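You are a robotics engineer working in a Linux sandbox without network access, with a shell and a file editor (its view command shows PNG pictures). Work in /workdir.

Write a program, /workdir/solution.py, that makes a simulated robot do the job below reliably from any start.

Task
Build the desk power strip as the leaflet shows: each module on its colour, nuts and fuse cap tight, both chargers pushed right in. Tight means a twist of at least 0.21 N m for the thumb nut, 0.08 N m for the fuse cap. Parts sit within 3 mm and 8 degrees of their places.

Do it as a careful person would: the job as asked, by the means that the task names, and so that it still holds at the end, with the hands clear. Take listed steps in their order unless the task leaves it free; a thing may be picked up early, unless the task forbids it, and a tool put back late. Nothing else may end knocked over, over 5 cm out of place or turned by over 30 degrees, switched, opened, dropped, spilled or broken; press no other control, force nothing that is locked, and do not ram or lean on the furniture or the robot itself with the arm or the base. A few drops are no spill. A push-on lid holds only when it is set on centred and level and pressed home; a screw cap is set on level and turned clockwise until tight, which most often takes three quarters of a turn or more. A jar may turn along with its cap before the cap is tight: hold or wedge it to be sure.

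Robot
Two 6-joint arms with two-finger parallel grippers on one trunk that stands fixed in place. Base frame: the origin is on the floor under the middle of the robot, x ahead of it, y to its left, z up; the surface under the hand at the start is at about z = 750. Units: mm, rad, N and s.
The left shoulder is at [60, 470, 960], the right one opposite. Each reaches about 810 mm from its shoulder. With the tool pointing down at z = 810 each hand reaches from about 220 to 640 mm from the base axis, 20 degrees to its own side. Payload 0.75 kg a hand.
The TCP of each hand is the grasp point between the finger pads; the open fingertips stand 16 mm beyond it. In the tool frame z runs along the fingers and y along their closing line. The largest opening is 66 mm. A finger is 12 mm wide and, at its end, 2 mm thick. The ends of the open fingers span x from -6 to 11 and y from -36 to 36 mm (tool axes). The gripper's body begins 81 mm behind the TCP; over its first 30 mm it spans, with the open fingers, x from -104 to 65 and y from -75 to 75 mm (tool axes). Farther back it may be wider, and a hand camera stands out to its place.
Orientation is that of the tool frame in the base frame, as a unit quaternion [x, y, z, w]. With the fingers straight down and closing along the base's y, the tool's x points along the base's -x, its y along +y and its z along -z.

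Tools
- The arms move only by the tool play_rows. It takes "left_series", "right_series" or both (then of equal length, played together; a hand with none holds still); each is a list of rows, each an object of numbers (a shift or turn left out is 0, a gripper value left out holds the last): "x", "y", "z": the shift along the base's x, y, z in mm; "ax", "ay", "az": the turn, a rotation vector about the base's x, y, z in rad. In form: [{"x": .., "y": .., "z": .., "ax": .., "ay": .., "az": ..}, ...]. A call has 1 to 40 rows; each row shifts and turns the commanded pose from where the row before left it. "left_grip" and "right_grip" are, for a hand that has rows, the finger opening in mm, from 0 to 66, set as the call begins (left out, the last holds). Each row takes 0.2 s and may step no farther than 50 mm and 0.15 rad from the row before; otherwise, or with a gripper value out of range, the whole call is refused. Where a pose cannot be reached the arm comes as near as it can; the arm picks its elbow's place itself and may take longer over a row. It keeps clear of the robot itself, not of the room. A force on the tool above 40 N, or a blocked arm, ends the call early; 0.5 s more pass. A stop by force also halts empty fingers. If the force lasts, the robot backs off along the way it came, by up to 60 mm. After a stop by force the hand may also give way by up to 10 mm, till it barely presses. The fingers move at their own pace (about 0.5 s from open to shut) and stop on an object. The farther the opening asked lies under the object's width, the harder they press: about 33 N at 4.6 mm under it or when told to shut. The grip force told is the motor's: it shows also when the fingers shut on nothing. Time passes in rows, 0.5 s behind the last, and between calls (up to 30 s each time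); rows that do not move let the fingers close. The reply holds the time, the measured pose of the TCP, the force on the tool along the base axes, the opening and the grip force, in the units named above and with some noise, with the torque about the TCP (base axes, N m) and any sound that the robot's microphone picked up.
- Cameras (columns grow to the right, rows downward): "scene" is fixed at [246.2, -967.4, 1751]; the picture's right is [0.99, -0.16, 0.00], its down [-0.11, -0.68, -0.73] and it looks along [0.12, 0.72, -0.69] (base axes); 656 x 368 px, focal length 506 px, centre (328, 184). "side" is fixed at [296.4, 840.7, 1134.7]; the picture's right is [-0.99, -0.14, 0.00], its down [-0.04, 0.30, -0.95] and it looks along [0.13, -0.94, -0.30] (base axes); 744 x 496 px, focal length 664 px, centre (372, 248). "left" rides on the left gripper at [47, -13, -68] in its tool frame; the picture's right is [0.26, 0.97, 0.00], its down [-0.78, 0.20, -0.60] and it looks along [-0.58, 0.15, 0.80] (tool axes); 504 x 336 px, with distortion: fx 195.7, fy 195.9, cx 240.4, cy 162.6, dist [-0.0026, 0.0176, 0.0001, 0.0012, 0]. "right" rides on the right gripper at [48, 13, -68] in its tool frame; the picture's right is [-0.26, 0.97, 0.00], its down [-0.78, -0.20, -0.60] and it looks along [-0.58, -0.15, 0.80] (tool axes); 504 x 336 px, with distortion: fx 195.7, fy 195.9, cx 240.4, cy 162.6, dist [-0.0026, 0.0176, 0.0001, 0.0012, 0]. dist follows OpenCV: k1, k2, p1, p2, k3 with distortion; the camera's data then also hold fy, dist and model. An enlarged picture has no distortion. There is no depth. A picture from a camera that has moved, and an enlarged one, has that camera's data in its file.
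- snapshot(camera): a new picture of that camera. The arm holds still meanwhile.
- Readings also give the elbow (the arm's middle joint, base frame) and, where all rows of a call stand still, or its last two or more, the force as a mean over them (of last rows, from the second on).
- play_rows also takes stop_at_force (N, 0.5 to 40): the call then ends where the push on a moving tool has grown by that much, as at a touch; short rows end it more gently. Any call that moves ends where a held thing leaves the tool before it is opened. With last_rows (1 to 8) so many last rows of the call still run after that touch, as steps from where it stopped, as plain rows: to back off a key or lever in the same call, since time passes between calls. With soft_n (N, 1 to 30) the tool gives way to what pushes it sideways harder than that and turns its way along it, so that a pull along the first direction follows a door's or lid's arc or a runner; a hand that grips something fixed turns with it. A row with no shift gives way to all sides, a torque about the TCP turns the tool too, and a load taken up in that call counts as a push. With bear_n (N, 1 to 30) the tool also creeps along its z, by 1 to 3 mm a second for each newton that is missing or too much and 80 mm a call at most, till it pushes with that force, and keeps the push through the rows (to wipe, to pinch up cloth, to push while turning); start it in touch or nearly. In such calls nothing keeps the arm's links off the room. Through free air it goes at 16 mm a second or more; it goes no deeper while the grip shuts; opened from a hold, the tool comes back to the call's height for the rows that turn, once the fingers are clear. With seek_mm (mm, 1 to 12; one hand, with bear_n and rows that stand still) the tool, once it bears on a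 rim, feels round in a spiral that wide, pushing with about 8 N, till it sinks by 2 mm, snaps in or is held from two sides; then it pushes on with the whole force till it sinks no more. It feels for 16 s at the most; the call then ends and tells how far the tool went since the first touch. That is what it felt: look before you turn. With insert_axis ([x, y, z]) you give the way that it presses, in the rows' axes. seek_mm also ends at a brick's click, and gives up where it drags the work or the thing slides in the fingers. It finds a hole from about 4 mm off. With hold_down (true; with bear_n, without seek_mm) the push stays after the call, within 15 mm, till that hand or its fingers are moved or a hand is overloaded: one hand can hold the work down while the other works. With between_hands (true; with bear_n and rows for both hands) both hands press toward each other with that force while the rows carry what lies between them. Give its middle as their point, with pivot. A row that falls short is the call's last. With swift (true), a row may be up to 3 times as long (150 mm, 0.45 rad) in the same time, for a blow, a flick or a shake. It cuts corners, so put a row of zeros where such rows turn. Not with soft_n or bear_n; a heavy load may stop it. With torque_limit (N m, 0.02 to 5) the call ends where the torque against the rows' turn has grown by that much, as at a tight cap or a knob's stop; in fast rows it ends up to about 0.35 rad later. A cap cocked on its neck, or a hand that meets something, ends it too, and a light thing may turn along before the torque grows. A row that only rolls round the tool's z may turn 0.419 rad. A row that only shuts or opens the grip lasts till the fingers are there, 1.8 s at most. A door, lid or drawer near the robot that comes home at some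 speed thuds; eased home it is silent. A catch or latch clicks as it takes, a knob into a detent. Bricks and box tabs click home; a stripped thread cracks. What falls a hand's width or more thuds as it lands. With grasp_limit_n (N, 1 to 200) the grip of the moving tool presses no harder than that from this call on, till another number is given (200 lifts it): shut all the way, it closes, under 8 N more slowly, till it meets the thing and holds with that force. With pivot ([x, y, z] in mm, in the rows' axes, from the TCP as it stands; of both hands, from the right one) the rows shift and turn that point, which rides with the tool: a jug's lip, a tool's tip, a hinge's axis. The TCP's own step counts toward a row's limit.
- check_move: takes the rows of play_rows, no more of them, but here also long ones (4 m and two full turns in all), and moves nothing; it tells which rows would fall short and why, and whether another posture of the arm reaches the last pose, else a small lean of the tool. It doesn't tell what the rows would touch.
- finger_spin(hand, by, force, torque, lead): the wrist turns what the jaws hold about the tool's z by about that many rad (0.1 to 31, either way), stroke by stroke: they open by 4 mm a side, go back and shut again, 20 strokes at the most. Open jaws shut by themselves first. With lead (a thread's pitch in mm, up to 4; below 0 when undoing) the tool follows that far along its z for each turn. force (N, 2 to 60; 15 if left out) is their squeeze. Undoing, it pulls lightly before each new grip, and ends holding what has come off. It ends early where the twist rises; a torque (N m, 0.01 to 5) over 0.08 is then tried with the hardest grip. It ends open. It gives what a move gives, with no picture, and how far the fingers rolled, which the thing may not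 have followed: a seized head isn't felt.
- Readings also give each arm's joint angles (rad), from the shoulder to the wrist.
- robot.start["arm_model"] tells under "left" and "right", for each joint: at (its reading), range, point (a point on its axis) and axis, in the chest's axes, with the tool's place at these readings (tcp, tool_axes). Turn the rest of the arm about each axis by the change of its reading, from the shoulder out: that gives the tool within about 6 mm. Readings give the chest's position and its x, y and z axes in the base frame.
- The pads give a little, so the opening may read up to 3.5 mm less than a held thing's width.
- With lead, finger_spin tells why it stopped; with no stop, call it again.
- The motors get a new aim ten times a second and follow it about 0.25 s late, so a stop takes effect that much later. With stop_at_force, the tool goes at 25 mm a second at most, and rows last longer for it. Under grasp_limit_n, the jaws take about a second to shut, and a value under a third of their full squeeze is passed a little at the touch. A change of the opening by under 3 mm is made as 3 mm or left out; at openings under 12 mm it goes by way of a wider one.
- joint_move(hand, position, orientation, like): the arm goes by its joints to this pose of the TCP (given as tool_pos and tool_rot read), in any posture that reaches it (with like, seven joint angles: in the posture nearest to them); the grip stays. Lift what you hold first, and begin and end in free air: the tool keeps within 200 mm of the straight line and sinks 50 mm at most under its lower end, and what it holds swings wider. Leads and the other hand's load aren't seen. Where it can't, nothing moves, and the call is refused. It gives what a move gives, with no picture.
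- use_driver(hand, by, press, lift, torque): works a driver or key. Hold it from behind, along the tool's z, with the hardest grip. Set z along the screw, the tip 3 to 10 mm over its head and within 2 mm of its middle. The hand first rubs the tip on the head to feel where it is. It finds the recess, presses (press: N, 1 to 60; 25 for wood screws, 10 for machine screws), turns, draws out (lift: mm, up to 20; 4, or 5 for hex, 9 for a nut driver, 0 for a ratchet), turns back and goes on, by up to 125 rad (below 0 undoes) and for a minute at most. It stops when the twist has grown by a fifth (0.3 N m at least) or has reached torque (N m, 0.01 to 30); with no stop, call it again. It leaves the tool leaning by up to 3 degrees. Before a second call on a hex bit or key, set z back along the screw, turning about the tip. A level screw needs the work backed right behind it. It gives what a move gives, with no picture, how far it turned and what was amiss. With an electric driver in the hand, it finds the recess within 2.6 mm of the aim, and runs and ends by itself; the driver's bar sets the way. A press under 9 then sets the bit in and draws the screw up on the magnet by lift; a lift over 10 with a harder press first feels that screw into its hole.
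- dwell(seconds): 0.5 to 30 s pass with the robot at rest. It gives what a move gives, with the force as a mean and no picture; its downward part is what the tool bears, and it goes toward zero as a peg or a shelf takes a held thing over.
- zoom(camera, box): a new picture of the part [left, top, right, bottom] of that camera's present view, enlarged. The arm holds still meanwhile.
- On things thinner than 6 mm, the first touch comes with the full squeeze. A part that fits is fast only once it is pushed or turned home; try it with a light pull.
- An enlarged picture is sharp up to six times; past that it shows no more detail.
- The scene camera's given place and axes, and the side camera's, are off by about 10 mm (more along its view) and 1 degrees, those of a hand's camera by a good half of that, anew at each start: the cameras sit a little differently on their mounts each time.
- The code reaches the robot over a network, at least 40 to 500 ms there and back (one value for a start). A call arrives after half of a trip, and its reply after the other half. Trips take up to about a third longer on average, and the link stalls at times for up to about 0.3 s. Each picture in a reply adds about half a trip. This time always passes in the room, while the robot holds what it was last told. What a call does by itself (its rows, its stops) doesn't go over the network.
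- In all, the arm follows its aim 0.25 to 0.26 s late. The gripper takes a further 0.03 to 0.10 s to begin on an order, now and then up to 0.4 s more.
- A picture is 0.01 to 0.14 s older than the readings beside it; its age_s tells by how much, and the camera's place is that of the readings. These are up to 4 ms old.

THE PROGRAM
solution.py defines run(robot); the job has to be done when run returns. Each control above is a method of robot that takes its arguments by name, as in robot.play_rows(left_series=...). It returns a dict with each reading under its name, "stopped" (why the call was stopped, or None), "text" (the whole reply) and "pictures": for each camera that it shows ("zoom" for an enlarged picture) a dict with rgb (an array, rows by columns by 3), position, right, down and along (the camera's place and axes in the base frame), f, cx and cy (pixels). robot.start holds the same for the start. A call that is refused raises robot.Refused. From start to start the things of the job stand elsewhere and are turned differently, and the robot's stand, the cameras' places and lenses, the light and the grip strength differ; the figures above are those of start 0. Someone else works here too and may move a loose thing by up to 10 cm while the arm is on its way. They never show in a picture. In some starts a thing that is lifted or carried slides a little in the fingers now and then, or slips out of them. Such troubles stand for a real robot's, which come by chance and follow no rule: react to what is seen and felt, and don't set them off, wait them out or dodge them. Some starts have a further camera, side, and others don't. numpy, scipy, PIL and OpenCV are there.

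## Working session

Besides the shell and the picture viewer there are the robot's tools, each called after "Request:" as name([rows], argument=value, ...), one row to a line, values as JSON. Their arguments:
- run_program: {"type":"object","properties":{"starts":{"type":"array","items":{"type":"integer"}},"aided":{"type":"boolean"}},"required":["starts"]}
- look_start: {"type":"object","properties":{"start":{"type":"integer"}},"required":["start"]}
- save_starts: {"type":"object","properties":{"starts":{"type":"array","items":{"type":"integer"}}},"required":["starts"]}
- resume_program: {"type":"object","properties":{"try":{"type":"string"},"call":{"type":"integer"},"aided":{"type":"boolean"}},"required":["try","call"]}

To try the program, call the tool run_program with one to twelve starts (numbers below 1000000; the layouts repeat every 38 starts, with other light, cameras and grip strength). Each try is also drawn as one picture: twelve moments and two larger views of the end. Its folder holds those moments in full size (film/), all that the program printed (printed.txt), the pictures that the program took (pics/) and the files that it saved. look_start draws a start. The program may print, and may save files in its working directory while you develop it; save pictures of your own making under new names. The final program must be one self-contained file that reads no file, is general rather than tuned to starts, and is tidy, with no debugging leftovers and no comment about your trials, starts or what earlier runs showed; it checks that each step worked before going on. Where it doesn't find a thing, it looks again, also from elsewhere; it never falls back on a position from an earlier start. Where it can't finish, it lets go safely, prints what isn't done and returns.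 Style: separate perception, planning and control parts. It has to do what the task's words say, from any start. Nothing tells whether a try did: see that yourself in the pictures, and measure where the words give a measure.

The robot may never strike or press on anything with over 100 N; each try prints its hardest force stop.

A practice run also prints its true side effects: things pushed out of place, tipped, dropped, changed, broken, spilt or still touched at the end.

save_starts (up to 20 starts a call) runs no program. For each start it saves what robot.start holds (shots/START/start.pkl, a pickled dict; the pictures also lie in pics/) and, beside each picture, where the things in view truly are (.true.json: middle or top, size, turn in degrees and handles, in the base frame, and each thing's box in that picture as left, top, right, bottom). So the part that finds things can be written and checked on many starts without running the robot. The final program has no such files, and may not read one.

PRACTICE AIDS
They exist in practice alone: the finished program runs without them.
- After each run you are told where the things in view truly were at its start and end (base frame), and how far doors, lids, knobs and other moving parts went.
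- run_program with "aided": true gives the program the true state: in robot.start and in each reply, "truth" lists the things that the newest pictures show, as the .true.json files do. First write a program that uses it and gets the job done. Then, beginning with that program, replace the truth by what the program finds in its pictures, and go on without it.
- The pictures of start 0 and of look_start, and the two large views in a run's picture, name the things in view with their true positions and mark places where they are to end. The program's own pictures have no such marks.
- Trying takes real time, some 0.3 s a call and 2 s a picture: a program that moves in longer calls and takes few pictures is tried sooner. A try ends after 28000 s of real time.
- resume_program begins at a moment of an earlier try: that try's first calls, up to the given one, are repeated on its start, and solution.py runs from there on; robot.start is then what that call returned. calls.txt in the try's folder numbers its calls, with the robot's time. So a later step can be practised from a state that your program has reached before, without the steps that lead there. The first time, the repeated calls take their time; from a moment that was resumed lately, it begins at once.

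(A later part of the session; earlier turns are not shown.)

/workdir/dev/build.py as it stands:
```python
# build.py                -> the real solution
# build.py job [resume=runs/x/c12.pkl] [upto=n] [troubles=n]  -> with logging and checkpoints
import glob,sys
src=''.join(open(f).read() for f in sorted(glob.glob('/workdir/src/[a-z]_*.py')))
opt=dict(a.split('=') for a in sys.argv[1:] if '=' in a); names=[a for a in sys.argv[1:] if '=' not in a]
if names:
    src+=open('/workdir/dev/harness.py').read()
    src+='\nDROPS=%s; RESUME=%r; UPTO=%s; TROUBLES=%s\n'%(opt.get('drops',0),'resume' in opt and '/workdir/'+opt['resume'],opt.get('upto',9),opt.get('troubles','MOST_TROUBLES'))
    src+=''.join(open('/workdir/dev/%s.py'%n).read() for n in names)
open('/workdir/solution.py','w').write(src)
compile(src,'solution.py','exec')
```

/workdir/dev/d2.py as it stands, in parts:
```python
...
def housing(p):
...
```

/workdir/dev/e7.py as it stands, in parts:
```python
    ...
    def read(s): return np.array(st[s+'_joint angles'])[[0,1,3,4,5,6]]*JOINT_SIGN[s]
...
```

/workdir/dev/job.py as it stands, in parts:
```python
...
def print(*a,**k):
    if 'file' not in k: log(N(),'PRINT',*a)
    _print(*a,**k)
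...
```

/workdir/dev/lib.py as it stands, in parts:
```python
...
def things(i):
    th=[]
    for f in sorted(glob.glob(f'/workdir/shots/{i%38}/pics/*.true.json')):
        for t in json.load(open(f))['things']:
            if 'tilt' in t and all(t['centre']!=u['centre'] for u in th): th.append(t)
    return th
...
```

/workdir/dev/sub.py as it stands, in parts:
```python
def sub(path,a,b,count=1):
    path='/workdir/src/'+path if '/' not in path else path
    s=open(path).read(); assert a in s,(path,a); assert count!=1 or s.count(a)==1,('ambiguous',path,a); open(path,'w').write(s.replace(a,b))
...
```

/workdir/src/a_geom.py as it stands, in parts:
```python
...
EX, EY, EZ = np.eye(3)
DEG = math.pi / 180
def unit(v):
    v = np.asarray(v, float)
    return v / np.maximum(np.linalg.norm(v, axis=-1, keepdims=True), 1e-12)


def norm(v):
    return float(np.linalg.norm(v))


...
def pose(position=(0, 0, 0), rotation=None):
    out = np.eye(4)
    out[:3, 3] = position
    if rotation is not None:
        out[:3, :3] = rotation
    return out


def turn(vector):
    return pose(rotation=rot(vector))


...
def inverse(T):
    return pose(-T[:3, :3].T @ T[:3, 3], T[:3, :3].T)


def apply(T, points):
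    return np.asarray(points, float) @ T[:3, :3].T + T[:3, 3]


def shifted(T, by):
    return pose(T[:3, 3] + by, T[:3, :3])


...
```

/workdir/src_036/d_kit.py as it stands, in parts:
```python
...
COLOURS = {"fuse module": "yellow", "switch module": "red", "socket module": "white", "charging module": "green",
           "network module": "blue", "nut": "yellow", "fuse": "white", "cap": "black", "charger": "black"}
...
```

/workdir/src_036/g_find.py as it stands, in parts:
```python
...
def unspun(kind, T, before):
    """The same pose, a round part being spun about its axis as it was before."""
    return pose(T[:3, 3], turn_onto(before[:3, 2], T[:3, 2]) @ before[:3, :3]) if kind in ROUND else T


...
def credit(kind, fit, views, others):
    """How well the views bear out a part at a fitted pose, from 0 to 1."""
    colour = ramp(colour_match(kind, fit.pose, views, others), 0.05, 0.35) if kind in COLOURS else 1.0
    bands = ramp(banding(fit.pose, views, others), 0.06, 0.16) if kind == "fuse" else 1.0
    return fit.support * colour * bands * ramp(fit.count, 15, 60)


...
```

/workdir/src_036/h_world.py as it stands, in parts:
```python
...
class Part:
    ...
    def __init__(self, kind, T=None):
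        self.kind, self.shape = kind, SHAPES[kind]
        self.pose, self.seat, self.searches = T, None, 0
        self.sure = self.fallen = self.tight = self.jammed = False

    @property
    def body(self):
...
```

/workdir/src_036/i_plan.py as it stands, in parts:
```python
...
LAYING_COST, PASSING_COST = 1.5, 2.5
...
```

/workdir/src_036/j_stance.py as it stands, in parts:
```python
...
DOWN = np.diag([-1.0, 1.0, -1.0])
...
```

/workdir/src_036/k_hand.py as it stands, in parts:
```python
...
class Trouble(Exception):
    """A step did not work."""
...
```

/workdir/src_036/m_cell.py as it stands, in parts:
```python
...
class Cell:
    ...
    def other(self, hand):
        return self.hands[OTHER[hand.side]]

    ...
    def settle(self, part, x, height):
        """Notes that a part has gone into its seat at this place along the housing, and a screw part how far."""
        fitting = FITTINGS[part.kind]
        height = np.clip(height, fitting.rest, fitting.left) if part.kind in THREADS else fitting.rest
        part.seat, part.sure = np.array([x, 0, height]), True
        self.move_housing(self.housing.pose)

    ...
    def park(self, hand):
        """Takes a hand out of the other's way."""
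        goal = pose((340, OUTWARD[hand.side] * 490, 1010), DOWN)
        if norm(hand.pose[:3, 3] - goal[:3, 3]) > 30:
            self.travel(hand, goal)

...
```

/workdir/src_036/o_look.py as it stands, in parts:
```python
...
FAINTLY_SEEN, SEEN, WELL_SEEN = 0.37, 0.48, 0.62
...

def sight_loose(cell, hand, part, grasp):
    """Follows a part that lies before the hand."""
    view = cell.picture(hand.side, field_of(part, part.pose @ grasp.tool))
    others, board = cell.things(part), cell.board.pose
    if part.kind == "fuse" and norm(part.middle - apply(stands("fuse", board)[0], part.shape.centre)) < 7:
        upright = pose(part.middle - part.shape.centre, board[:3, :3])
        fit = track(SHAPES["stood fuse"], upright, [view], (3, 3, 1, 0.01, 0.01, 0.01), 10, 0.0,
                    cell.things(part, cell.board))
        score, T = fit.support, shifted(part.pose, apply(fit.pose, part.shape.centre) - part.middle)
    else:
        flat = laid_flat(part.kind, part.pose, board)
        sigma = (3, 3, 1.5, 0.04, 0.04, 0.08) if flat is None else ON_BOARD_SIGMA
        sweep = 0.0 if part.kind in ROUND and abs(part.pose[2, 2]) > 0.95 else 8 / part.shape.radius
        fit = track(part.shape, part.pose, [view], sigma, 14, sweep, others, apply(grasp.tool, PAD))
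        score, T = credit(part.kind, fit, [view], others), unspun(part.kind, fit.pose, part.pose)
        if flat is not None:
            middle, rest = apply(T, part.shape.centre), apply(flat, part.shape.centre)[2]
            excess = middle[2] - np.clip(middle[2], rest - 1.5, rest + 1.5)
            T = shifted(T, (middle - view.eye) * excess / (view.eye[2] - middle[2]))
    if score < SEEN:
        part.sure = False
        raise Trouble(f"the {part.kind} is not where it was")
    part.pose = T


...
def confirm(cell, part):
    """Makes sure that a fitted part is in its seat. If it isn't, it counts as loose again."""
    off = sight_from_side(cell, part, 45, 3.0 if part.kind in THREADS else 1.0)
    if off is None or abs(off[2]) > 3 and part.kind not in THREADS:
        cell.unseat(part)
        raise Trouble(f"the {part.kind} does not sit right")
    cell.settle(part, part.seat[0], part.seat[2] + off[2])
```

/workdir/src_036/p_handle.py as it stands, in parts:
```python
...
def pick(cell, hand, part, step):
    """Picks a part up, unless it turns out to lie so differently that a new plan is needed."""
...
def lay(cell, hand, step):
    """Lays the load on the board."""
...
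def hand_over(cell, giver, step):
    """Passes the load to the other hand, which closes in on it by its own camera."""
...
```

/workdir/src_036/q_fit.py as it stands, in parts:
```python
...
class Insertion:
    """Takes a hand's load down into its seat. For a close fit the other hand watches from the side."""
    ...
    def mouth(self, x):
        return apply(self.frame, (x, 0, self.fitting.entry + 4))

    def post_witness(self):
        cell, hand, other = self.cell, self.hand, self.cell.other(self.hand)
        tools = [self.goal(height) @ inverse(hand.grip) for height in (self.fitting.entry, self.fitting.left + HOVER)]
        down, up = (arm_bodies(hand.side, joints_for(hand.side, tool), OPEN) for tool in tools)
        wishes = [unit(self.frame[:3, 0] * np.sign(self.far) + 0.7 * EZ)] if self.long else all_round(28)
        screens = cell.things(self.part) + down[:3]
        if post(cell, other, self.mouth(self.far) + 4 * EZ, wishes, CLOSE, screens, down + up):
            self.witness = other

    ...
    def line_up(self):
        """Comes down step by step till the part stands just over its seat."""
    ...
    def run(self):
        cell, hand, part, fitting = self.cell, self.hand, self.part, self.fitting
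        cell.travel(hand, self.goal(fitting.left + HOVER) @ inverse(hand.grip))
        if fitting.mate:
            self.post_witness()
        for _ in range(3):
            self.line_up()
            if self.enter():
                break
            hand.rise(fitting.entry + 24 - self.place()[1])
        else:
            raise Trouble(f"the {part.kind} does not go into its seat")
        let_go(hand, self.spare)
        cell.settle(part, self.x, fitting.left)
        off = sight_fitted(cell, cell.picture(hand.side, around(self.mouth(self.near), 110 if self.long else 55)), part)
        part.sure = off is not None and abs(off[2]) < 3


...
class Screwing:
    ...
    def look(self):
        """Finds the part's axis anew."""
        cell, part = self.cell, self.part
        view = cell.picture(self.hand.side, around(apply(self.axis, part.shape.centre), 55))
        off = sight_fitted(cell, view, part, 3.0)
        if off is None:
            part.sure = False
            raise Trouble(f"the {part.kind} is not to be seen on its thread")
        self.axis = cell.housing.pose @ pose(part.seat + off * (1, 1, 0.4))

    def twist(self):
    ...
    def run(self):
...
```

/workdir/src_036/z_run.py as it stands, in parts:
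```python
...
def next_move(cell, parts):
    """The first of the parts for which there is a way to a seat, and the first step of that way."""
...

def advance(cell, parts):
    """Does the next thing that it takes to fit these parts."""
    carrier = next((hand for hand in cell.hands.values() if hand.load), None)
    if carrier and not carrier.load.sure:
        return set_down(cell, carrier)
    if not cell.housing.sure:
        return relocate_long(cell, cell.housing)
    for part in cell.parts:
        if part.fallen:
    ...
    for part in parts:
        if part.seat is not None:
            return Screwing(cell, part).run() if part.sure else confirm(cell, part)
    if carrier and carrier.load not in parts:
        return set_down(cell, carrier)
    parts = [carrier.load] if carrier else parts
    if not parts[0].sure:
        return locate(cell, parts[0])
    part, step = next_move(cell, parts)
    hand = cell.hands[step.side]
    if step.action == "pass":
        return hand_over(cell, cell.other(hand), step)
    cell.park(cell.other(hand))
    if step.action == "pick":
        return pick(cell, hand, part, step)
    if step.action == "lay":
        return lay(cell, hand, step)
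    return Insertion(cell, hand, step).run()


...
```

View /tmp/m.png

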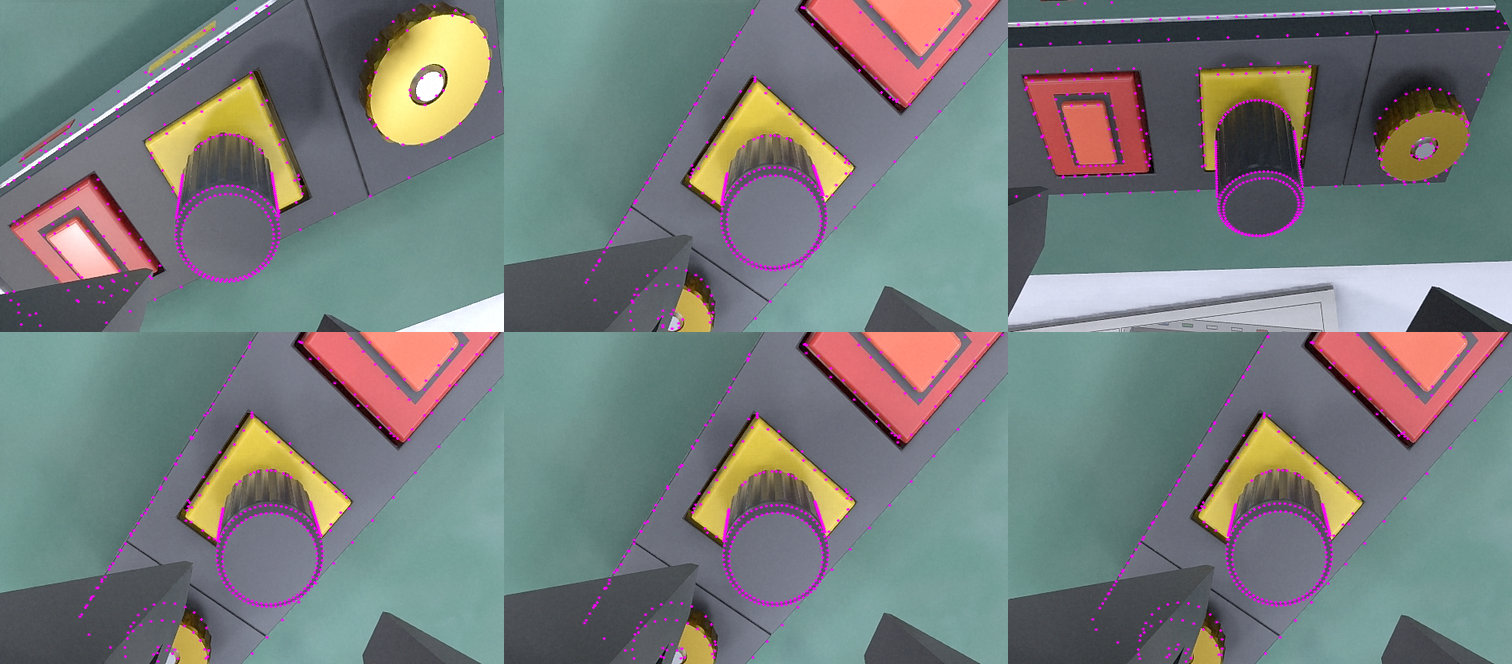

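```bash
cd /workdir; cat src/i_plan.py; grep -n "credit(" src/*.py
```

```text
# ======================================================================================
# Planning: grasps, and the way of a part through the hands to its seat.
# ======================================================================================

# A grasp is the tool's pose in the part's frame, the part's width between the pads, and a cost if it is poor.
Grasp = collections.namedtuple("Grasp", "tool width cost", defaults=[0.0])
PAD, AXIAL_PAD, TIP_PAD = np.array([3.3, 0, 11.0]), np.array([0, 0, 11.0]), np.array([3.3, 0, 14.2])
FROM_ABOVE = (0, 10, -10, 20, -20, 30, -30, 38, -38, 46, -46, 54, -54)
FROM_SIDE = (90, -90, 75, -75, 105, -105, 120, -120)
FROM_BELOW = (180, 160, 200, 135, 225)
HOVER, OPEN = 45.0, 66.0


def grasps(point, closing, width, leans, pad=PAD, cost=0.0):
    """Grasps at a point of a part, leaned about the closing line by these angles from its top.

    From above, the fingertips reach equally far down at every lean.
    """
    found = []
    for lean in np.radians(leans):
        approach = rot(closing * lean) @ -EZ
        rotation = np.c_[cross(closing, approach), closing, approach]
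        rise = 5.4 * abs(math.sin(lean)) + 5 * (math.cos(lean) - 1) if abs(lean) < 60 * DEG else 0
        found.append(Grasp(pose(point + rise * EZ - rotation @ pad, rotation), width, cost))
    return found


def module_grasps(kind):
    """From above; by the base; by the rim of the base; and, if the face is flat, between the face and the underside."""
    found = grasps(29 * EZ, EX, 35, FROM_ABOVE) + grasps(29 * EZ, EY, 38, FROM_ABOVE)
    for closing, width in ((EX, 42), (EY, 45)):
        found += grasps(10 * EZ, closing, width, FROM_SIDE + FROM_BELOW)
        found += grasps(10 * EZ + 14 * cross(closing, EZ), closing, width, (75, 90, 105), cost=1.2)
    if kind not in ("fuse module", "switch module"):
        found += [grasp._replace(tool=pose(MODULE_TOP / 2 * EZ, about_z(yaw * DEG) @ ON_EDGE) @ grasp.tool)
                  for yaw in (0, 90) for grasp in grasps(10 * EZ, EY, MODULE_TOP, (0, 20, -20, 40, -40), cost=0.8)]
    return found


GRASPS = {
    **{kind: module_grasps(kind) for kind in POCKETS},
    "cover": [grasp for x in (-112, -56, 56, 112) for grasp in grasps((x, 0, 7.8), EX, 19, FROM_ABOVE[:11])],
    "nut": grasps(11 * EZ, EY, 28, FROM_ABOVE + FROM_SIDE, AXIAL_PAD) + grasps(8.5 * EZ, EY, 28, FROM_BELOW, AXIAL_PAD),
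    "fuse": (grasps(26 * EZ, EY, 6.3, FROM_ABOVE) + grasps(7 * EZ, EY, 6.3, FROM_SIDE[:6], TIP_PAD)
             + grasps(7 * EZ, EY, 6.3, (120, -120, 135, -135), TIP_PAD, 0.5)),
    "cap": (grasps(28 * EZ, EY, 26, FROM_ABOVE, AXIAL_PAD) + grasps(10 * EZ, EY, 26, FROM_SIDE)
            + grasps(8 * EZ, EY, 26, FROM_BELOW, AXIAL_PAD)),
    "charger": [grasp for closing, width in ((EY, 36), (EX, 26))
                for grasp in grasps(43 * EZ, closing, width, FROM_ABOVE) + grasps(26 * EZ, closing, width, FROM_SIDE)]
    + grasps(25 * EZ, EX, 26, FROM_BELOW)
    + [grasp for z, out, sign in itertools.product((22, 34, 46), (0, 9.5), (-1, 1))
       for grasp in grasps((sign * out, 0, z), EY, 36, sign * np.array((75, 90, 105)), cost=0.3 + out / 10)]}
LEAN_COSTS = {"nut": 5.0, "fuse": 4.0, "cap": 5.0, "charger": 3.0}
LAYING_COST, PASSING_COST = 1.5, 2.5


def symmetries(kind, step=15):
    """The turns that leave a part as it was."""
    turns = [turn(EZ * angle * DEG) for angle in range(0, 360, step if kind in ROUND else 180)]
    ends = [np.eye(4), end_for_end(kind, np.eye(4))] if kind == "fuse" else [np.eye(4)]
    return np.array([end @ spin for end in ends for spin in turns])


def free_spots(board, things):
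    """Free spots on the board's near side, those in its middle first."""
    spots = []
    for x, y in sorted(itertools.product(range(-240, 241, 20), range(-130, -29, 20)),
                       key=lambda spot: abs(spot[0]) + 0.8 * abs(spot[1] + 105)):
        spot = apply(board, (x, y, 10))
        if (len(spots) < 6 and all(norm(spot - other) > 55 for other in spots)
                and all(shape.gap(apply(inverse(T), [spot]), 52) >= 52 for shape, T in things)):
            spots.append(spot)
    return spots


def laying_places(kind, board, things):
    """Poses in which a part can be laid on the board."""
    rests = RESTS[kind][:{"cover": 0, "nut": 2}.get(kind, 3)]
    rotations = [board[:3, :3] @ about_z(yaw * DEG) @ rest for rest in rests
                 for yaw in ([0] if kind in ROUND and abs(rest[2, 2]) > 0.9 else range(0, 360, 30))]
    return [resting(kind, rotation, spot, BOARD_Z) for spot in free_spots(board, things) for rotation in rotations]


def meeting_place(shape, giver, given, taken, spare, obstacles):
    """The cost and the pose of a part in which it can go from one hand's grasp to the other's, or None."""
    taker, back = OTHER[giver], pose(-HOVER * EZ)
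    for giver_back, taker_back in ((0, 0), (0, 20), (20, 0)):
        if clearance(gripper_bodies(giver, given.tool @ pose(-giver_back * EZ), given.width + spare),
                     gripper_bodies(taker, taken.tool @ pose(-taker_back * EZ), taken.width + spare), 4.0) < 3.0:
            return None
    a, b = given.tool[:3, 2], taken.tool[:3, 2]
    across = unit(a - b)
    down = unit(a + b) if norm(a + b) > 0.1 else unit(cross(given.tool[:3, 1], across))
    in_part = pose(shape.centre, np.c_[across, down, cross(across, down)])
    inward = -OUTWARD[giver] * EY
    level = np.c_[inward, -EZ, cross(inward, -EZ)]
    places = np.array([pose((x, 0, z), rot((slope, 0, yaw)) @ about_y(spin * DEG) @ level)
                       for x in (330, 400, 470) for z in (880, 930, 980) for spin in range(0, 360, 15)
                       for slope in (0, -0.4, 0.4) for yaw in (0, -0.4, 0.4)]) @ inverse(in_part)
    costs = (places[:, 2, 3] - 880) / 400
    for side, grasp in ((giver, given), (taker, taken)):
        costs = costs + (strain(side, places @ grasp.tool, 20) + strain(side, places @ grasp.tool @ back, 20)) / 4
    for k in np.argsort(costs)[:min(25, np.isfinite(costs).sum())]:
        arms = [arm_bodies(side, joints_for(side, places[k] @ grasp.tool), grasp.width + spare)
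                for side, grasp in ((giver, given), (taker, taken))]
        if clearance(arms[0] + arms[1], obstacles) > 18 and clearance(arms[0][2:], arms[1][2:]) > 8:
            return costs[k], places[k]
    return None


# What to do next: "pick", "lay", "pass" or "seat"; by which hand (for "pass", the taker) and with
# which grasp; the part's pose meanwhile; and how much wider than the part the jaws may open.
Step = collections.namedtuple("Step", "action side grasp pose spare")

# The margins of a plan, the widest first: the jaws' spare opening, the room left round the
# fingers, the reach kept in hand, and the greatest lean of the tool.
Margins = collections.namedtuple("Margins", "spare room reach lean")
MARGINS = (Margins(13.0, 1.3, 3.0, 56 * DEG), Margins(6.0, 0.6, 3.0, 56 * DEG),
           Margins(9.0, 0.3, -5.0, 64 * DEG), Margins(5.0, -1.6, -9.0, 72 * DEG))


class Route:
    """The cheapest chain of picks, layings-down and hand-overs that takes a part to one of its seats.

    The graph's nodes are places of the part and holds of a hand on it. Reach is known for all
    links at the outset; whether the hands find room is tried only along the cheapest chain.
    """

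    def __init__(self, part, held, seats, layings, obstacles, margins):
        """held is the side and the grasp that hold the part now, if any; that hold needs less of the margins."""
        self.part, self.obstacles, self.margins, self.held = part, obstacles, margins, held and held[1]
        self.holds = [(side, grasp) for side in SIDES for grasp in GRASPS[part.kind]] + ([held] if held else [])
        self.places = np.array([part.pose] + seats + layings)
        self.turns = symmetries(part.kind)
        self.first_hold, self.ends = len(self.places), np.arange(1, 1 + len(seats))
        size = self.first_hold + len(self.holds)
        self.start = size - 1 if held else 0
        self.options = np.stack([self._hold_costs(side, grasp) for side, grasp in self.holds], 1)
        self.costs = np.full((size, size), np.inf)
        self.costs[:self.first_hold, self.first_hold:] = self.options.min(2)
        self.costs[self.first_hold:, :self.first_hold] = self.options.min(2).T
        self.costs[self.first_hold:, self.first_hold:] = self._passing_costs()
        self.costs[self.ends] = self.costs[:, 0] = self.costs[:, self.start] = np.inf
        self.steps = {}

    def _hold_costs(self, side, grasp):
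        """The cost of this hold at each place, for each of the part's symmetries."""
        tools = self.places[:, None] @ self.turns @ grasp.tool
        lean = np.arccos(np.clip(-tools[..., 2, 2], -1, 1))
        weights = np.full((len(self.places), 1), 1.8)
        weights[self.ends] = LEAN_COSTS.get(self.part.kind, 1.8)
        costs = np.where(lean < self.margins.lean, 0.01 + grasp.cost + weights * lean ** 2, np.inf)
        costs[self.ends[-1] + 1:] += LAYING_COST / 2
        upright, reach = np.isfinite(costs), self.margins.reach - 4 * (grasp is self.held)
        for lift in (0, HOVER):
            costs[upright] += strain(side, pose(lift * EZ) @ tools[upright], reach) / 2
        return costs

    def _passing_costs(self):
        approaches = np.array([grasp.tool[:3, 2] for _, grasp in self.holds])
        turned = approaches @ symmetries(self.part.kind, 90)[:, :3, :3].transpose(0, 2, 1)
        opposed = (approaches @ turned.transpose(0, 2, 1)).min(0) < math.cos(74 * DEG)
        left = np.array([side == "left" for side, _ in self.holds])
        return np.where(opposed & (left[:, None] != left) & (self.part.kind != "cover"), PASSING_COST, np.inf)

    def _try_hold(self, place, hold, action):
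        side, grasp = self.holds[hold]
        costs = self.options[place, hold]
        spare, room = min(self.margins.spare, 8.0 if action == "seat" else OPEN), self.margins.room
        lowest, room = (3.5, min(room, -0.5)) if grasp is self.held else (0, room)
        for k in np.argsort(costs)[:min(8, np.isfinite(costs).sum())]:
            T = self.places[place] @ self.turns[k]
            if all(clearance(gripper_bodies(side, shifted(T @ grasp.tool, lift * EZ), grasp.width + spare),
                             self.obstacles, 3.0) > room for lift in (lowest, 15, 30)):
                return costs[k], Step(action, side, grasp, T, spare)
        return np.inf, None

    def _try_passing(self, first, second):
        (giver, given), (taker, grasp) = self.holds[first], self.holds[second]
        best, spare = (np.inf, None), self.margins.spare
        for T in symmetries(self.part.kind, 90):
            taken = Grasp(T @ grasp.tool, grasp.width)
            if angle_between(given.tool[:3, 2], taken.tool[:3, 2]) > 74 * DEG:
                found = meeting_place(self.part.shape, giver, given, taken, spare, self.obstacles)
                if found and PASSING_COST + found[0] / 4 < best[0]:
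                    best = PASSING_COST + found[0] / 4, Step("pass", taker, taken, found[1], spare)
        return best

    def _try(self, a, b):
        if a < self.first_hold:
            return self._try_hold(a, b - self.first_hold, "pick")
        if b < self.first_hold:
            return self._try_hold(b, a - self.first_hold, "seat" if b in self.ends else "lay")
        return self._try_passing(a - self.first_hold, b - self.first_hold)

    def plan(self):
        """The steps of the cheapest chain, or None if there is no chain."""
        for _ in range(400):
            totals, before = dijkstra(self.costs, indices=self.start, return_predecessors=True)
            chain = [self.ends[totals[self.ends].argmin()]]
            if totals[chain[0]] == np.inf:
                break
            while chain[0] != self.start:
                chain.insert(0, before[chain[0]])
            links = list(zip(chain, chain[1:]))
            untried = [link for link in links if link not in self.steps]
            if not untried:
                return [self.steps[link] for link in links]
            link = min(untried, key=min)
            self.costs[link], self.steps[link] = self._try(*link)
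        return None
src/g_find.py:107:def credit(kind, fit, views, others):
src/g_find.py:124:    return Sighting(credit("fuse", alone, views, others), "fuse", fit.pose)
src/g_find.py:189:    if flat is not None and 0.35 < credit(kind, fits[0], views, others) < 0.66:
src/g_find.py:215:                fits.append(fit._replace(support=credit(kind, fit, views, around_it) + 0.01 * fit.support))
src/g_find.py:223:    return Sighting(credit(kind, fit, views, around_it) * (1.0 if witnesses > 1 else 0.75), kind, fit.pose)
src/o_look.py:200:        score, T = credit(part.kind, fit, [view], others), unspun(part.kind, fit.pose, part.pose)
src/o_look.py:252:    seen = credit(part.kind, fit, [view], others) > SEEN
```

```bash
cd /workdir; echo "supports of black parts when followed (sight_loose / sight_fitted), with what came next"; for f in runs/03[2-5]_*/dev.txt; do grep -A1 -E "sight_(loose|fitted) (cap|charger) " $f | awk '/sight_(loose|fitted) (cap|charger) /{line=$0; for(i=1;i<=NF;i++) if($i=="sup") s=$(i+1); k=$2" "$3; getline nx; bad=(nx ~ /not where it was|not to be seen/)?"REJECTED":"ok"; print k, s, bad}'; done | sort -k3,3n | awk '{c[$1" "$2" "$4]=c[$1" "$2" "$4]" "$3} END{for(k in c) print k":"c[k]}' | cut -c1-330; for d in 153 160 164 165 168; do echo == $d; cat runs/036_start$d/printed.txt; done
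```

```text
supports of black parts when followed (sight_loose / sight_fitted), with what came next
sight_fitted charger ok: 0.18 0.20 0.27 0.40 0.57 0.66 0.67 0.70 0.71 0.73 0.73 0.74 0.75 0.76 0.76 0.76 0.78 0.79 0.79 0.80 0.80 0.80 0.81 0.82 0.83 0.83 0.83 0.83 0.83 0.83 0.84 0.84 0.84 0.84 0.84 0.84 0.84 0.85 0.85 0.85 0.85 0.86 0.86 0.86 0.86 0.86 0.86 0.87 0.88 0.88 0.88 0.88 0.89 0.89 0.89 0.90 0.91 0.92 0.92 0.93 0.95 
sight_fitted cap ok: 0.47 0.48 0.53 0.53 0.56 0.61 0.62 0.65 0.65 0.65 0.66 0.66 0.67 0.67 0.68 0.69 0.70 0.70 0.70 0.70 0.70 0.70 0.70 0.71 0.72 0.72 0.72 0.72 0.72 0.73 0.73 0.73 0.73 0.73 0.74 0.74 0.74 0.74 0.75 0.75 0.75 0.75 0.75 0.75 0.75 0.75 0.75 0.75 0.75 0.75 0.75 0.76 0.76 0.76 0.77 0.77 0.77 0.77 0.77 0.78 0.78 0.78
sight_loose charger REJECTED: 0.27 0.55
sight_loose cap ok: 0.53 0.55 0.56 0.58 0.62 0.62 0.62 0.64 0.64 0.65 0.66 0.68 0.69 0.69 0.69 0.71 0.72 0.72 0.73 0.74 0.74 0.74 0.75 0.75 0.76 0.77 0.77 0.77 0.78 0.78 0.78 0.79 0.80 0.82 0.83 0.85 0.86 0.87 0.87 0.89 0.92
sight_loose charger ok: 0.58 0.60 0.64 0.64 0.65 0.65 0.66 0.67 0.68 0.68 0.68 0.70 0.70 0.70 0.71 0.71 0.71 0.72 0.72 0.72 0.72 0.72 0.73 0.73 0.73 0.73 0.74 0.74 0.74 0.74 0.75 0.75 0.75 0.75 0.75 0.76 0.76 0.76 0.77 0.77 0.77 0.79 0.79 0.81 0.81 0.81 0.81 0.81 0.82 0.83 0.84 0.84 0.85 0.85 0.85 0.86 0.86 0.86 0.86 0.87 0.87 0
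== 153
Trying again: the fuse module is not where it was.
Trying again: the hands find no way to take the socket module to its seat.
Trying again: the hands find no way to take the network module to its seat.
Trying again: the network module has left the left hand.
The power strip is built.
== 160
Trying again: the cover has left the right hand.
Trying again: the left hand was stopped on its way: stopped in row 1 (right hand): the held thing left the tool; the commanded pose is now the measured one.
While coming free: the nut has left the right hand.
The power strip is built.
== 164
Trying again: the fingers missed the nut.
The power strip is built.
== 165
Trying again: the fuse module is not where it was.
Trying again: the socket module has left the left hand.
Trying again: the cover has left the left hand.
Trying again: the charger does not go into its seat.
Trying again: the charger does not go into its seat.
The power strip is built.
== 168
Trying again: the cap is not where it was.
The power strip is built.
```

```bash
cd /workdir; export OMP_NUM_THREADS=1; cat > /tmp/e2.py <<'EOF'
exec(open('/workdir/dev/sub.py').read())
# glare
sub('o_look.py','''def sight_loose(cell, hand, part, grasp):''','''def shown_there(kind, fit, view, others):
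    """Whether a view shows a part where it was looked for. Glare turns black into grey, so clear edges will do."""
    outlined = COLOURS.get(kind) == "black" and fit.count > 60 and fit.support > WELL_SEEN
    return outlined or credit(kind, fit, [view], others) > SEEN


def sight_loose(cell, hand, part, grasp):''')
sub('o_look.py','''        score, T = fit.support, shifted(part.pose,''','''        seen, T = fit.support > SEEN, shifted(part.pose,''')
sub('o_look.py','''        score, T = credit(part.kind, fit, [view], others), unspun(''','''        seen, T = shown_there(part.kind, fit, view, others), unspun(''')
sub('o_look.py','''    if score < SEEN:
        part.sure = False
        raise Trouble(f"the {part.kind} is not where it was")''','''    if not seen:
        part.sure = False
        raise Trouble(f"the {part.kind} is not where it was")''')
sub('o_look.py','''    seen = credit(part.kind, fit, [view], others) > SEEN
    return apply(inverse(frame), fit.pose[:3, 3]) - part.seat if seen else None''','''    return apply(inverse(frame), fit.pose[:3, 3]) - part.seat if shown_there(part.kind, fit, view, others) else None''')
# confirmed
sub('o_look.py','''    cell.settle(part, part.seat[0], part.seat[2] + off[2])
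''','''    cell.settle(part, part.seat[0], part.seat[2] + off[2])
    part.just_confirmed = True
''')
sub('h_world.py','''        self.pose, self.seat, self.searches = T, None, 0
        self.sure = self.fallen = self.tight = self.jammed = False
''','''        self.pose, self.seat, self.searches = T, None, 0
        self.sure = self.just_confirmed = self.fallen = self.tight = self.jammed = False
        self.mishaps = []  # the tool's poses at the steps with this part that ran into trouble
''')
sub('q_fit.py','''        """Finds the part's axis anew."""''','''        """Finds the part's axis anew. If it has just been seen from the side, its seat in the strip will do."""''')
sub('q_fit.py','''        if off is None:
            part.sure = False
            raise Trouble(f"the {part.kind} is not to be seen on its thread")
        self.axis = cell.housing.pose @ pose(part.seat + off * (1, 1, 0.4))
''','''        if off is None and not part.just_confirmed:
            part.sure = False
            raise Trouble(f"the {part.kind} is not to be seen on its thread")
        part.just_confirmed = False
        self.axis = cell.housing.pose @ pose(part.seat if off is None else part.seat + off * (1, 1, 0.4))
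''')
# mishaps
sub('i_plan.py','''        costs[self.ends[-1] + 1:] += LAYING_COST / 2
''','''        costs[self.ends[-1] + 1:] += LAYING_COST / 2
        costs += MISHAP_COST * sum(alike(tools, mishap) for mishap in self.part.mishaps) ** 2
''')
sub('i_plan.py','''LAYING_COST, PASSING_COST = 1.5, 2.5
''','''LAYING_COST, PASSING_COST, MISHAP_COST = 1.5, 2.5, 0.4
''')
sub('i_plan.py','''def free_spots(board, things):''','''def alike(tools, T):
    """Which of the tool's poses are much the same as T."""
    cosines = (np.einsum("...ij,ij", tools[..., :3, :3], T[:3, :3]) - 1) / 2
    return (cosines > math.cos(25 * DEG)) & (np.linalg.norm(tools[..., :3, 3] - T[:3, 3], axis=-1) < 25)


def free_spots(board, things):''')
sub('z_run.py','''def advance(cell, parts):''','''def carry_out(cell, part, step):
    hand = cell.hands[step.side]
    if step.action == "pass":
        return hand_over(cell, cell.other(hand), step)
    cell.park(cell.other(hand))
    if step.action == "pick":
        return pick(cell, hand, part, step)
    if step.action == "lay":
        return lay(cell, hand, step)
    return Insertion(cell, hand, step).run()


def advance(cell, parts):''')
sub('z_run.py','''    part, step = next_move(cell, parts)
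    hand = cell.hands[step.side]
    if step.action == "pass":
        return hand_over(cell, cell.other(hand), step)
    cell.park(cell.other(hand))
    if step.action == "pick":
        return pick(cell, hand, part, step)
    if step.action == "lay":
        return lay(cell, hand, step)
    return Insertion(cell, hand, step).run()
''','''    part, step = next_move(cell, parts)
    try:
        return carry_out(cell, part, step)
    except Trouble:
        if not part.fallen:
            part.mishaps.append(step.pose @ step.grasp.tool)
        raise
''')
EOF
python3 /tmp/e2.py; python3 dev/build.py; python3 dev/lint.py | grep -v "unused local"; ls runs/036_start165/pics | grep png | sort -n | tail -95 | tr '\n' ' '; grep -c . runs/036_start165/calls.txt
```

```text
long lines 0 of 3060
723_zoom.png 726_zoom.png 728_zoom.png 734_zoom.png 737_zoom.png 739_zoom.png 741_zoom.png 743_zoom.png 751_zoom.png 755_zoom.png 756_zoom.png 758_zoom.png 759_zoom.png 761_zoom.png 762_zoom.png 767_zoom.png 768_zoom.png 772_zoom.png 781_zoom.png 813_zoom.png 817_zoom.png 819_zoom.png 823_zoom.png 825_zoom.png 833_zoom.png 836_zoom.png 838_zoom.png 840_zoom.png 842_zoom.png 849_zoom.png 853_zoom.png 854_zoom.png 856_zoom.png 857_zoom.png 859_zoom.png 860_zoom.png 868_zoom.png 869_zoom.png 871_zoom.png 872_zoom.png 874_zoom.png 875_zoom.png 881_zoom.png 882_zoom.png 883_zoom.png 884_zoom.png 886_zoom.png 887_zoom.png 899_zoom.png 900_zoom.png 902_zoom.png 903_zoom.png 905_zoom.png 906_zoom.png 914_zoom.png 915_zoom.png 918_zoom.png 919_zoom.png 921_zoom.png 922_zoom.png 929_zoom.png 930_zoom.png 933_zoom.png 934_zoom.png 936_zoom.png 937_zoom.png 955_zoom.png 958_zoom.png 960_zoom.png 962_zoom.png 966_zoom.png 968_zoom.png 974_zoom.png 977_zoom.png 979_zoom.png 981_zoom.png 983_zoom.png 990_zoom.png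 994_zoom.png 995_zoom.png 997_zoom.png 998_zoom.png 1000_zoom.png 1001_zoom.png 1012_zoom.png 1016_zoom.png 1018_zoom.png 1024_zoom.png 1028_zoom.png 1029_zoom.png 1031_zoom.png 1032_zoom.png 1034_zoom.png 1035_zoom.png 1044_zoom.png 982
```

```bash
cd /workdir; cat > dev/zm.py <<'EOF'
import sys,cv2,numpy as np
d='/workdir/runs/%s/pics/'%sys.argv[1]; cols=int(sys.argv[2]); ims=[]
for n in sys.argv[3:]:
    im=cv2.imread(d+f'{n}_zoom.png'); im=cv2.resize(im,(420,280)); im=(255*(im/255.)**0.6).astype(np.uint8)
    cv2.putText(im,str(n),(5,20),0,0.7,(0,255,255),2); ims.append(im)
while len(ims)%cols: ims.append(ims[0]*0)
cv2.imwrite('/tmp/m.png',np.vstack([np.hstack(ims[k:k+cols]) for k in range(0,len(ims),cols)]))
EOF
python3 dev/zm.py 036_start165 4 853 854 859 860 868 869 874 875 881 882 886 887 905 906 921 922 936 937 1000 1001
```

```text
(no output)
```

View /tmp/m.png

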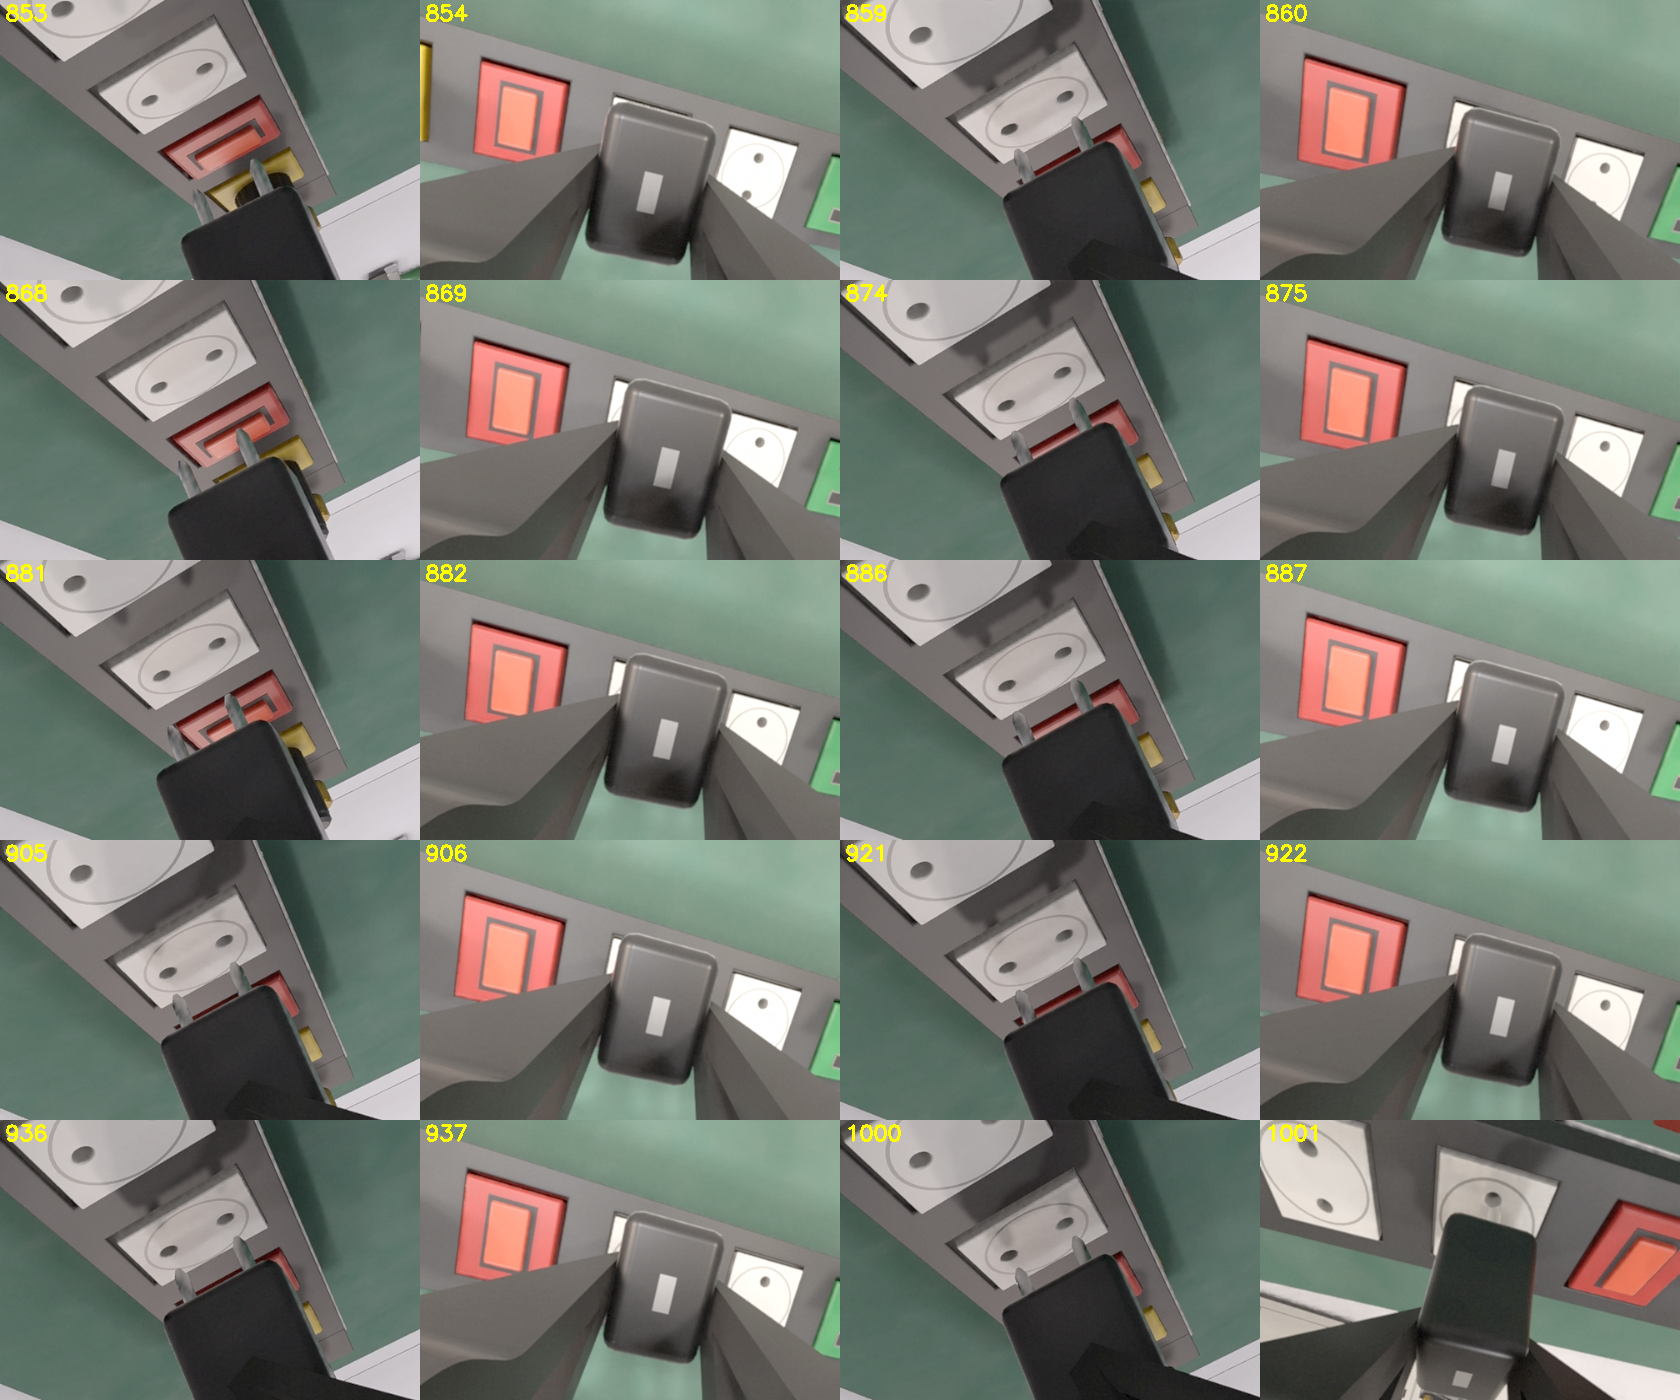

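```bash
cd /workdir; export OMP_NUM_THREADS=1; cat > /tmp/e3.py <<'EOF'
exec(open('/workdir/dev/sub.py').read())
sub('q_fit.py','''    def post_witness(self):
        cell, hand, other''','''    def post_witness(self):
        """Posts the other hand beside the seat; if it has watched in vain, across its last line of sight."""
        cell, hand, other''')
sub('q_fit.py','''        screens = cell.things(self.part) + down[:3]
''','''        if self.witness and not self.long:
            sight = unit((other.pose[:3, 3] - self.mouth(self.far)) * (1, 1, 0))
            wishes = [wish for wish in wishes if abs(wish @ sight) < 0.35]
        screens = cell.things(self.part) + down[:3]
''')
sub('q_fit.py','''        if fitting.mate:
            self.post_witness()
        for _ in range(3):
            self.line_up()
''','''        for _ in range(3):
            if fitting.mate:
                self.post_witness()
            self.line_up()
''')
EOF
python3 /tmp/e3.py; python3 dev/build.py; python3 dev/lint.py | grep -v "unused local"; python3 - <<'EOF'
exec(open('/workdir/dev/lib.py').read())
# alike() and the mishap cost
T=pose((400,0,800),DOWN); tools=np.array([[T,shifted(T,30*EX)],[T@turn(EZ*0.3),T@turn(EZ*0.6)]])
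print(alike(tools,T), sum(alike(tools,m) for m in [T,T])**2, sum(alike(tools,m) for m in [])**2)
EOF
sed -n 80,140p dev/job.py; python3 dev/build.py job troubles=8
```

```text
long lines 0 of 3064
[[ True False]
 [ True False]] [[4 0]
 [4 0]] 0
    save('c%d'%N(),(cell,N()))
wrap_fn(None,'advance',before=_checkpoint)
# fault injection, for development only
if DROPS:
    CH=[None]; _travel=Cell.travel
    def travel(cell,hand,goal,**k):
        part=hand.load
        if CH[0] is None: CH[0]=np.random.default_rng(int(abs(cell.board.pose[0,3])*1000))
        if part and part.sure and not hasattr(part,'dropped') and sys._getframe(1).f_code.co_name=='run':
            part.dropped=True
            if CH[0].random()<DROPS/100*(0.6 if part.kind in POCKETS else 2.0 if part.kind=='cover' else 1.3):
                way=free_way(hand.side,hand.joints,joints_for(hand.side,goal),hand.bodies,cell.obstacles(hand),cell.detour(hand,goal))
                if way:
                    hand.follow(way[:max(1,int(len(way)*min(1,CH[0].uniform(0.15,1.0))))],30.0)
                    log(N(),'DROP',part.kind,apply(inverse(cell.board.pose),apply(hand.pose@hand.grip,part.shape.centre)).round(0))
                    hand.set_opening(hand.width+7,3)
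        return _travel(cell,hand,goal,**k)
    Cell.travel=travel
    _build,_is_done=build,is_done
    def is_done(part): return _is_done(part) or hasattr(part,'skipped')
    def build(cell):
        while due(cell):
            try: _build(cell)
            except Trouble as t:
                print('SKIP',t)
                for p in due(cell)[1]:
                    if cell.holder(p): set_down(cell,cell.holder(p))
                    p.skipped=True
def _truth(cell,kind):
    tr=SPY[0].last or []
    for t in (tr.get('things',[]) if isinstance(tr,dict) else tr):
        if isinstance(t,dict) and 'centre' in t and 'tilt' in t and t.get('name','').endswith(kind):
            log(N(),'    true',t['name'],apply(inverse(cell.board.pose),np.array(t['centre'],float)).round(0),'tilt',t['tilt'])
wrap_fn(None,'adopt',before=lambda cell,part,s:(log(N(),'ADOPT %.2f'%s.score,s.pose is not None and (apply(inverse(cell.board.pose),apply(s.pose,part.shape.centre)).round(0),int(tilt_of(s.pose)/DEG))),_truth(cell,part.kind)))
_run=run
def run(robot):
    spy=SPY[0]=Spy(robot); t0=time.process_time()
    if RESUME:
        cell,spy.n=load(RESUME,spy); cell.link.robot=spy
        class Made:
            def __new__(c,r): return cell
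        G['Cell']=Made; G['survey']=lambda c:None; G['take_stock']=lambda c,v:None
    G['LEAFLET_STEPS']=LEAFLET_STEPS[:UPTO]; G['MOST_TROUBLES']=TROUBLES
    _run(spy)
    _print('calls',spy.n,'cpu %.0f'%(time.process_time()-t0))
```

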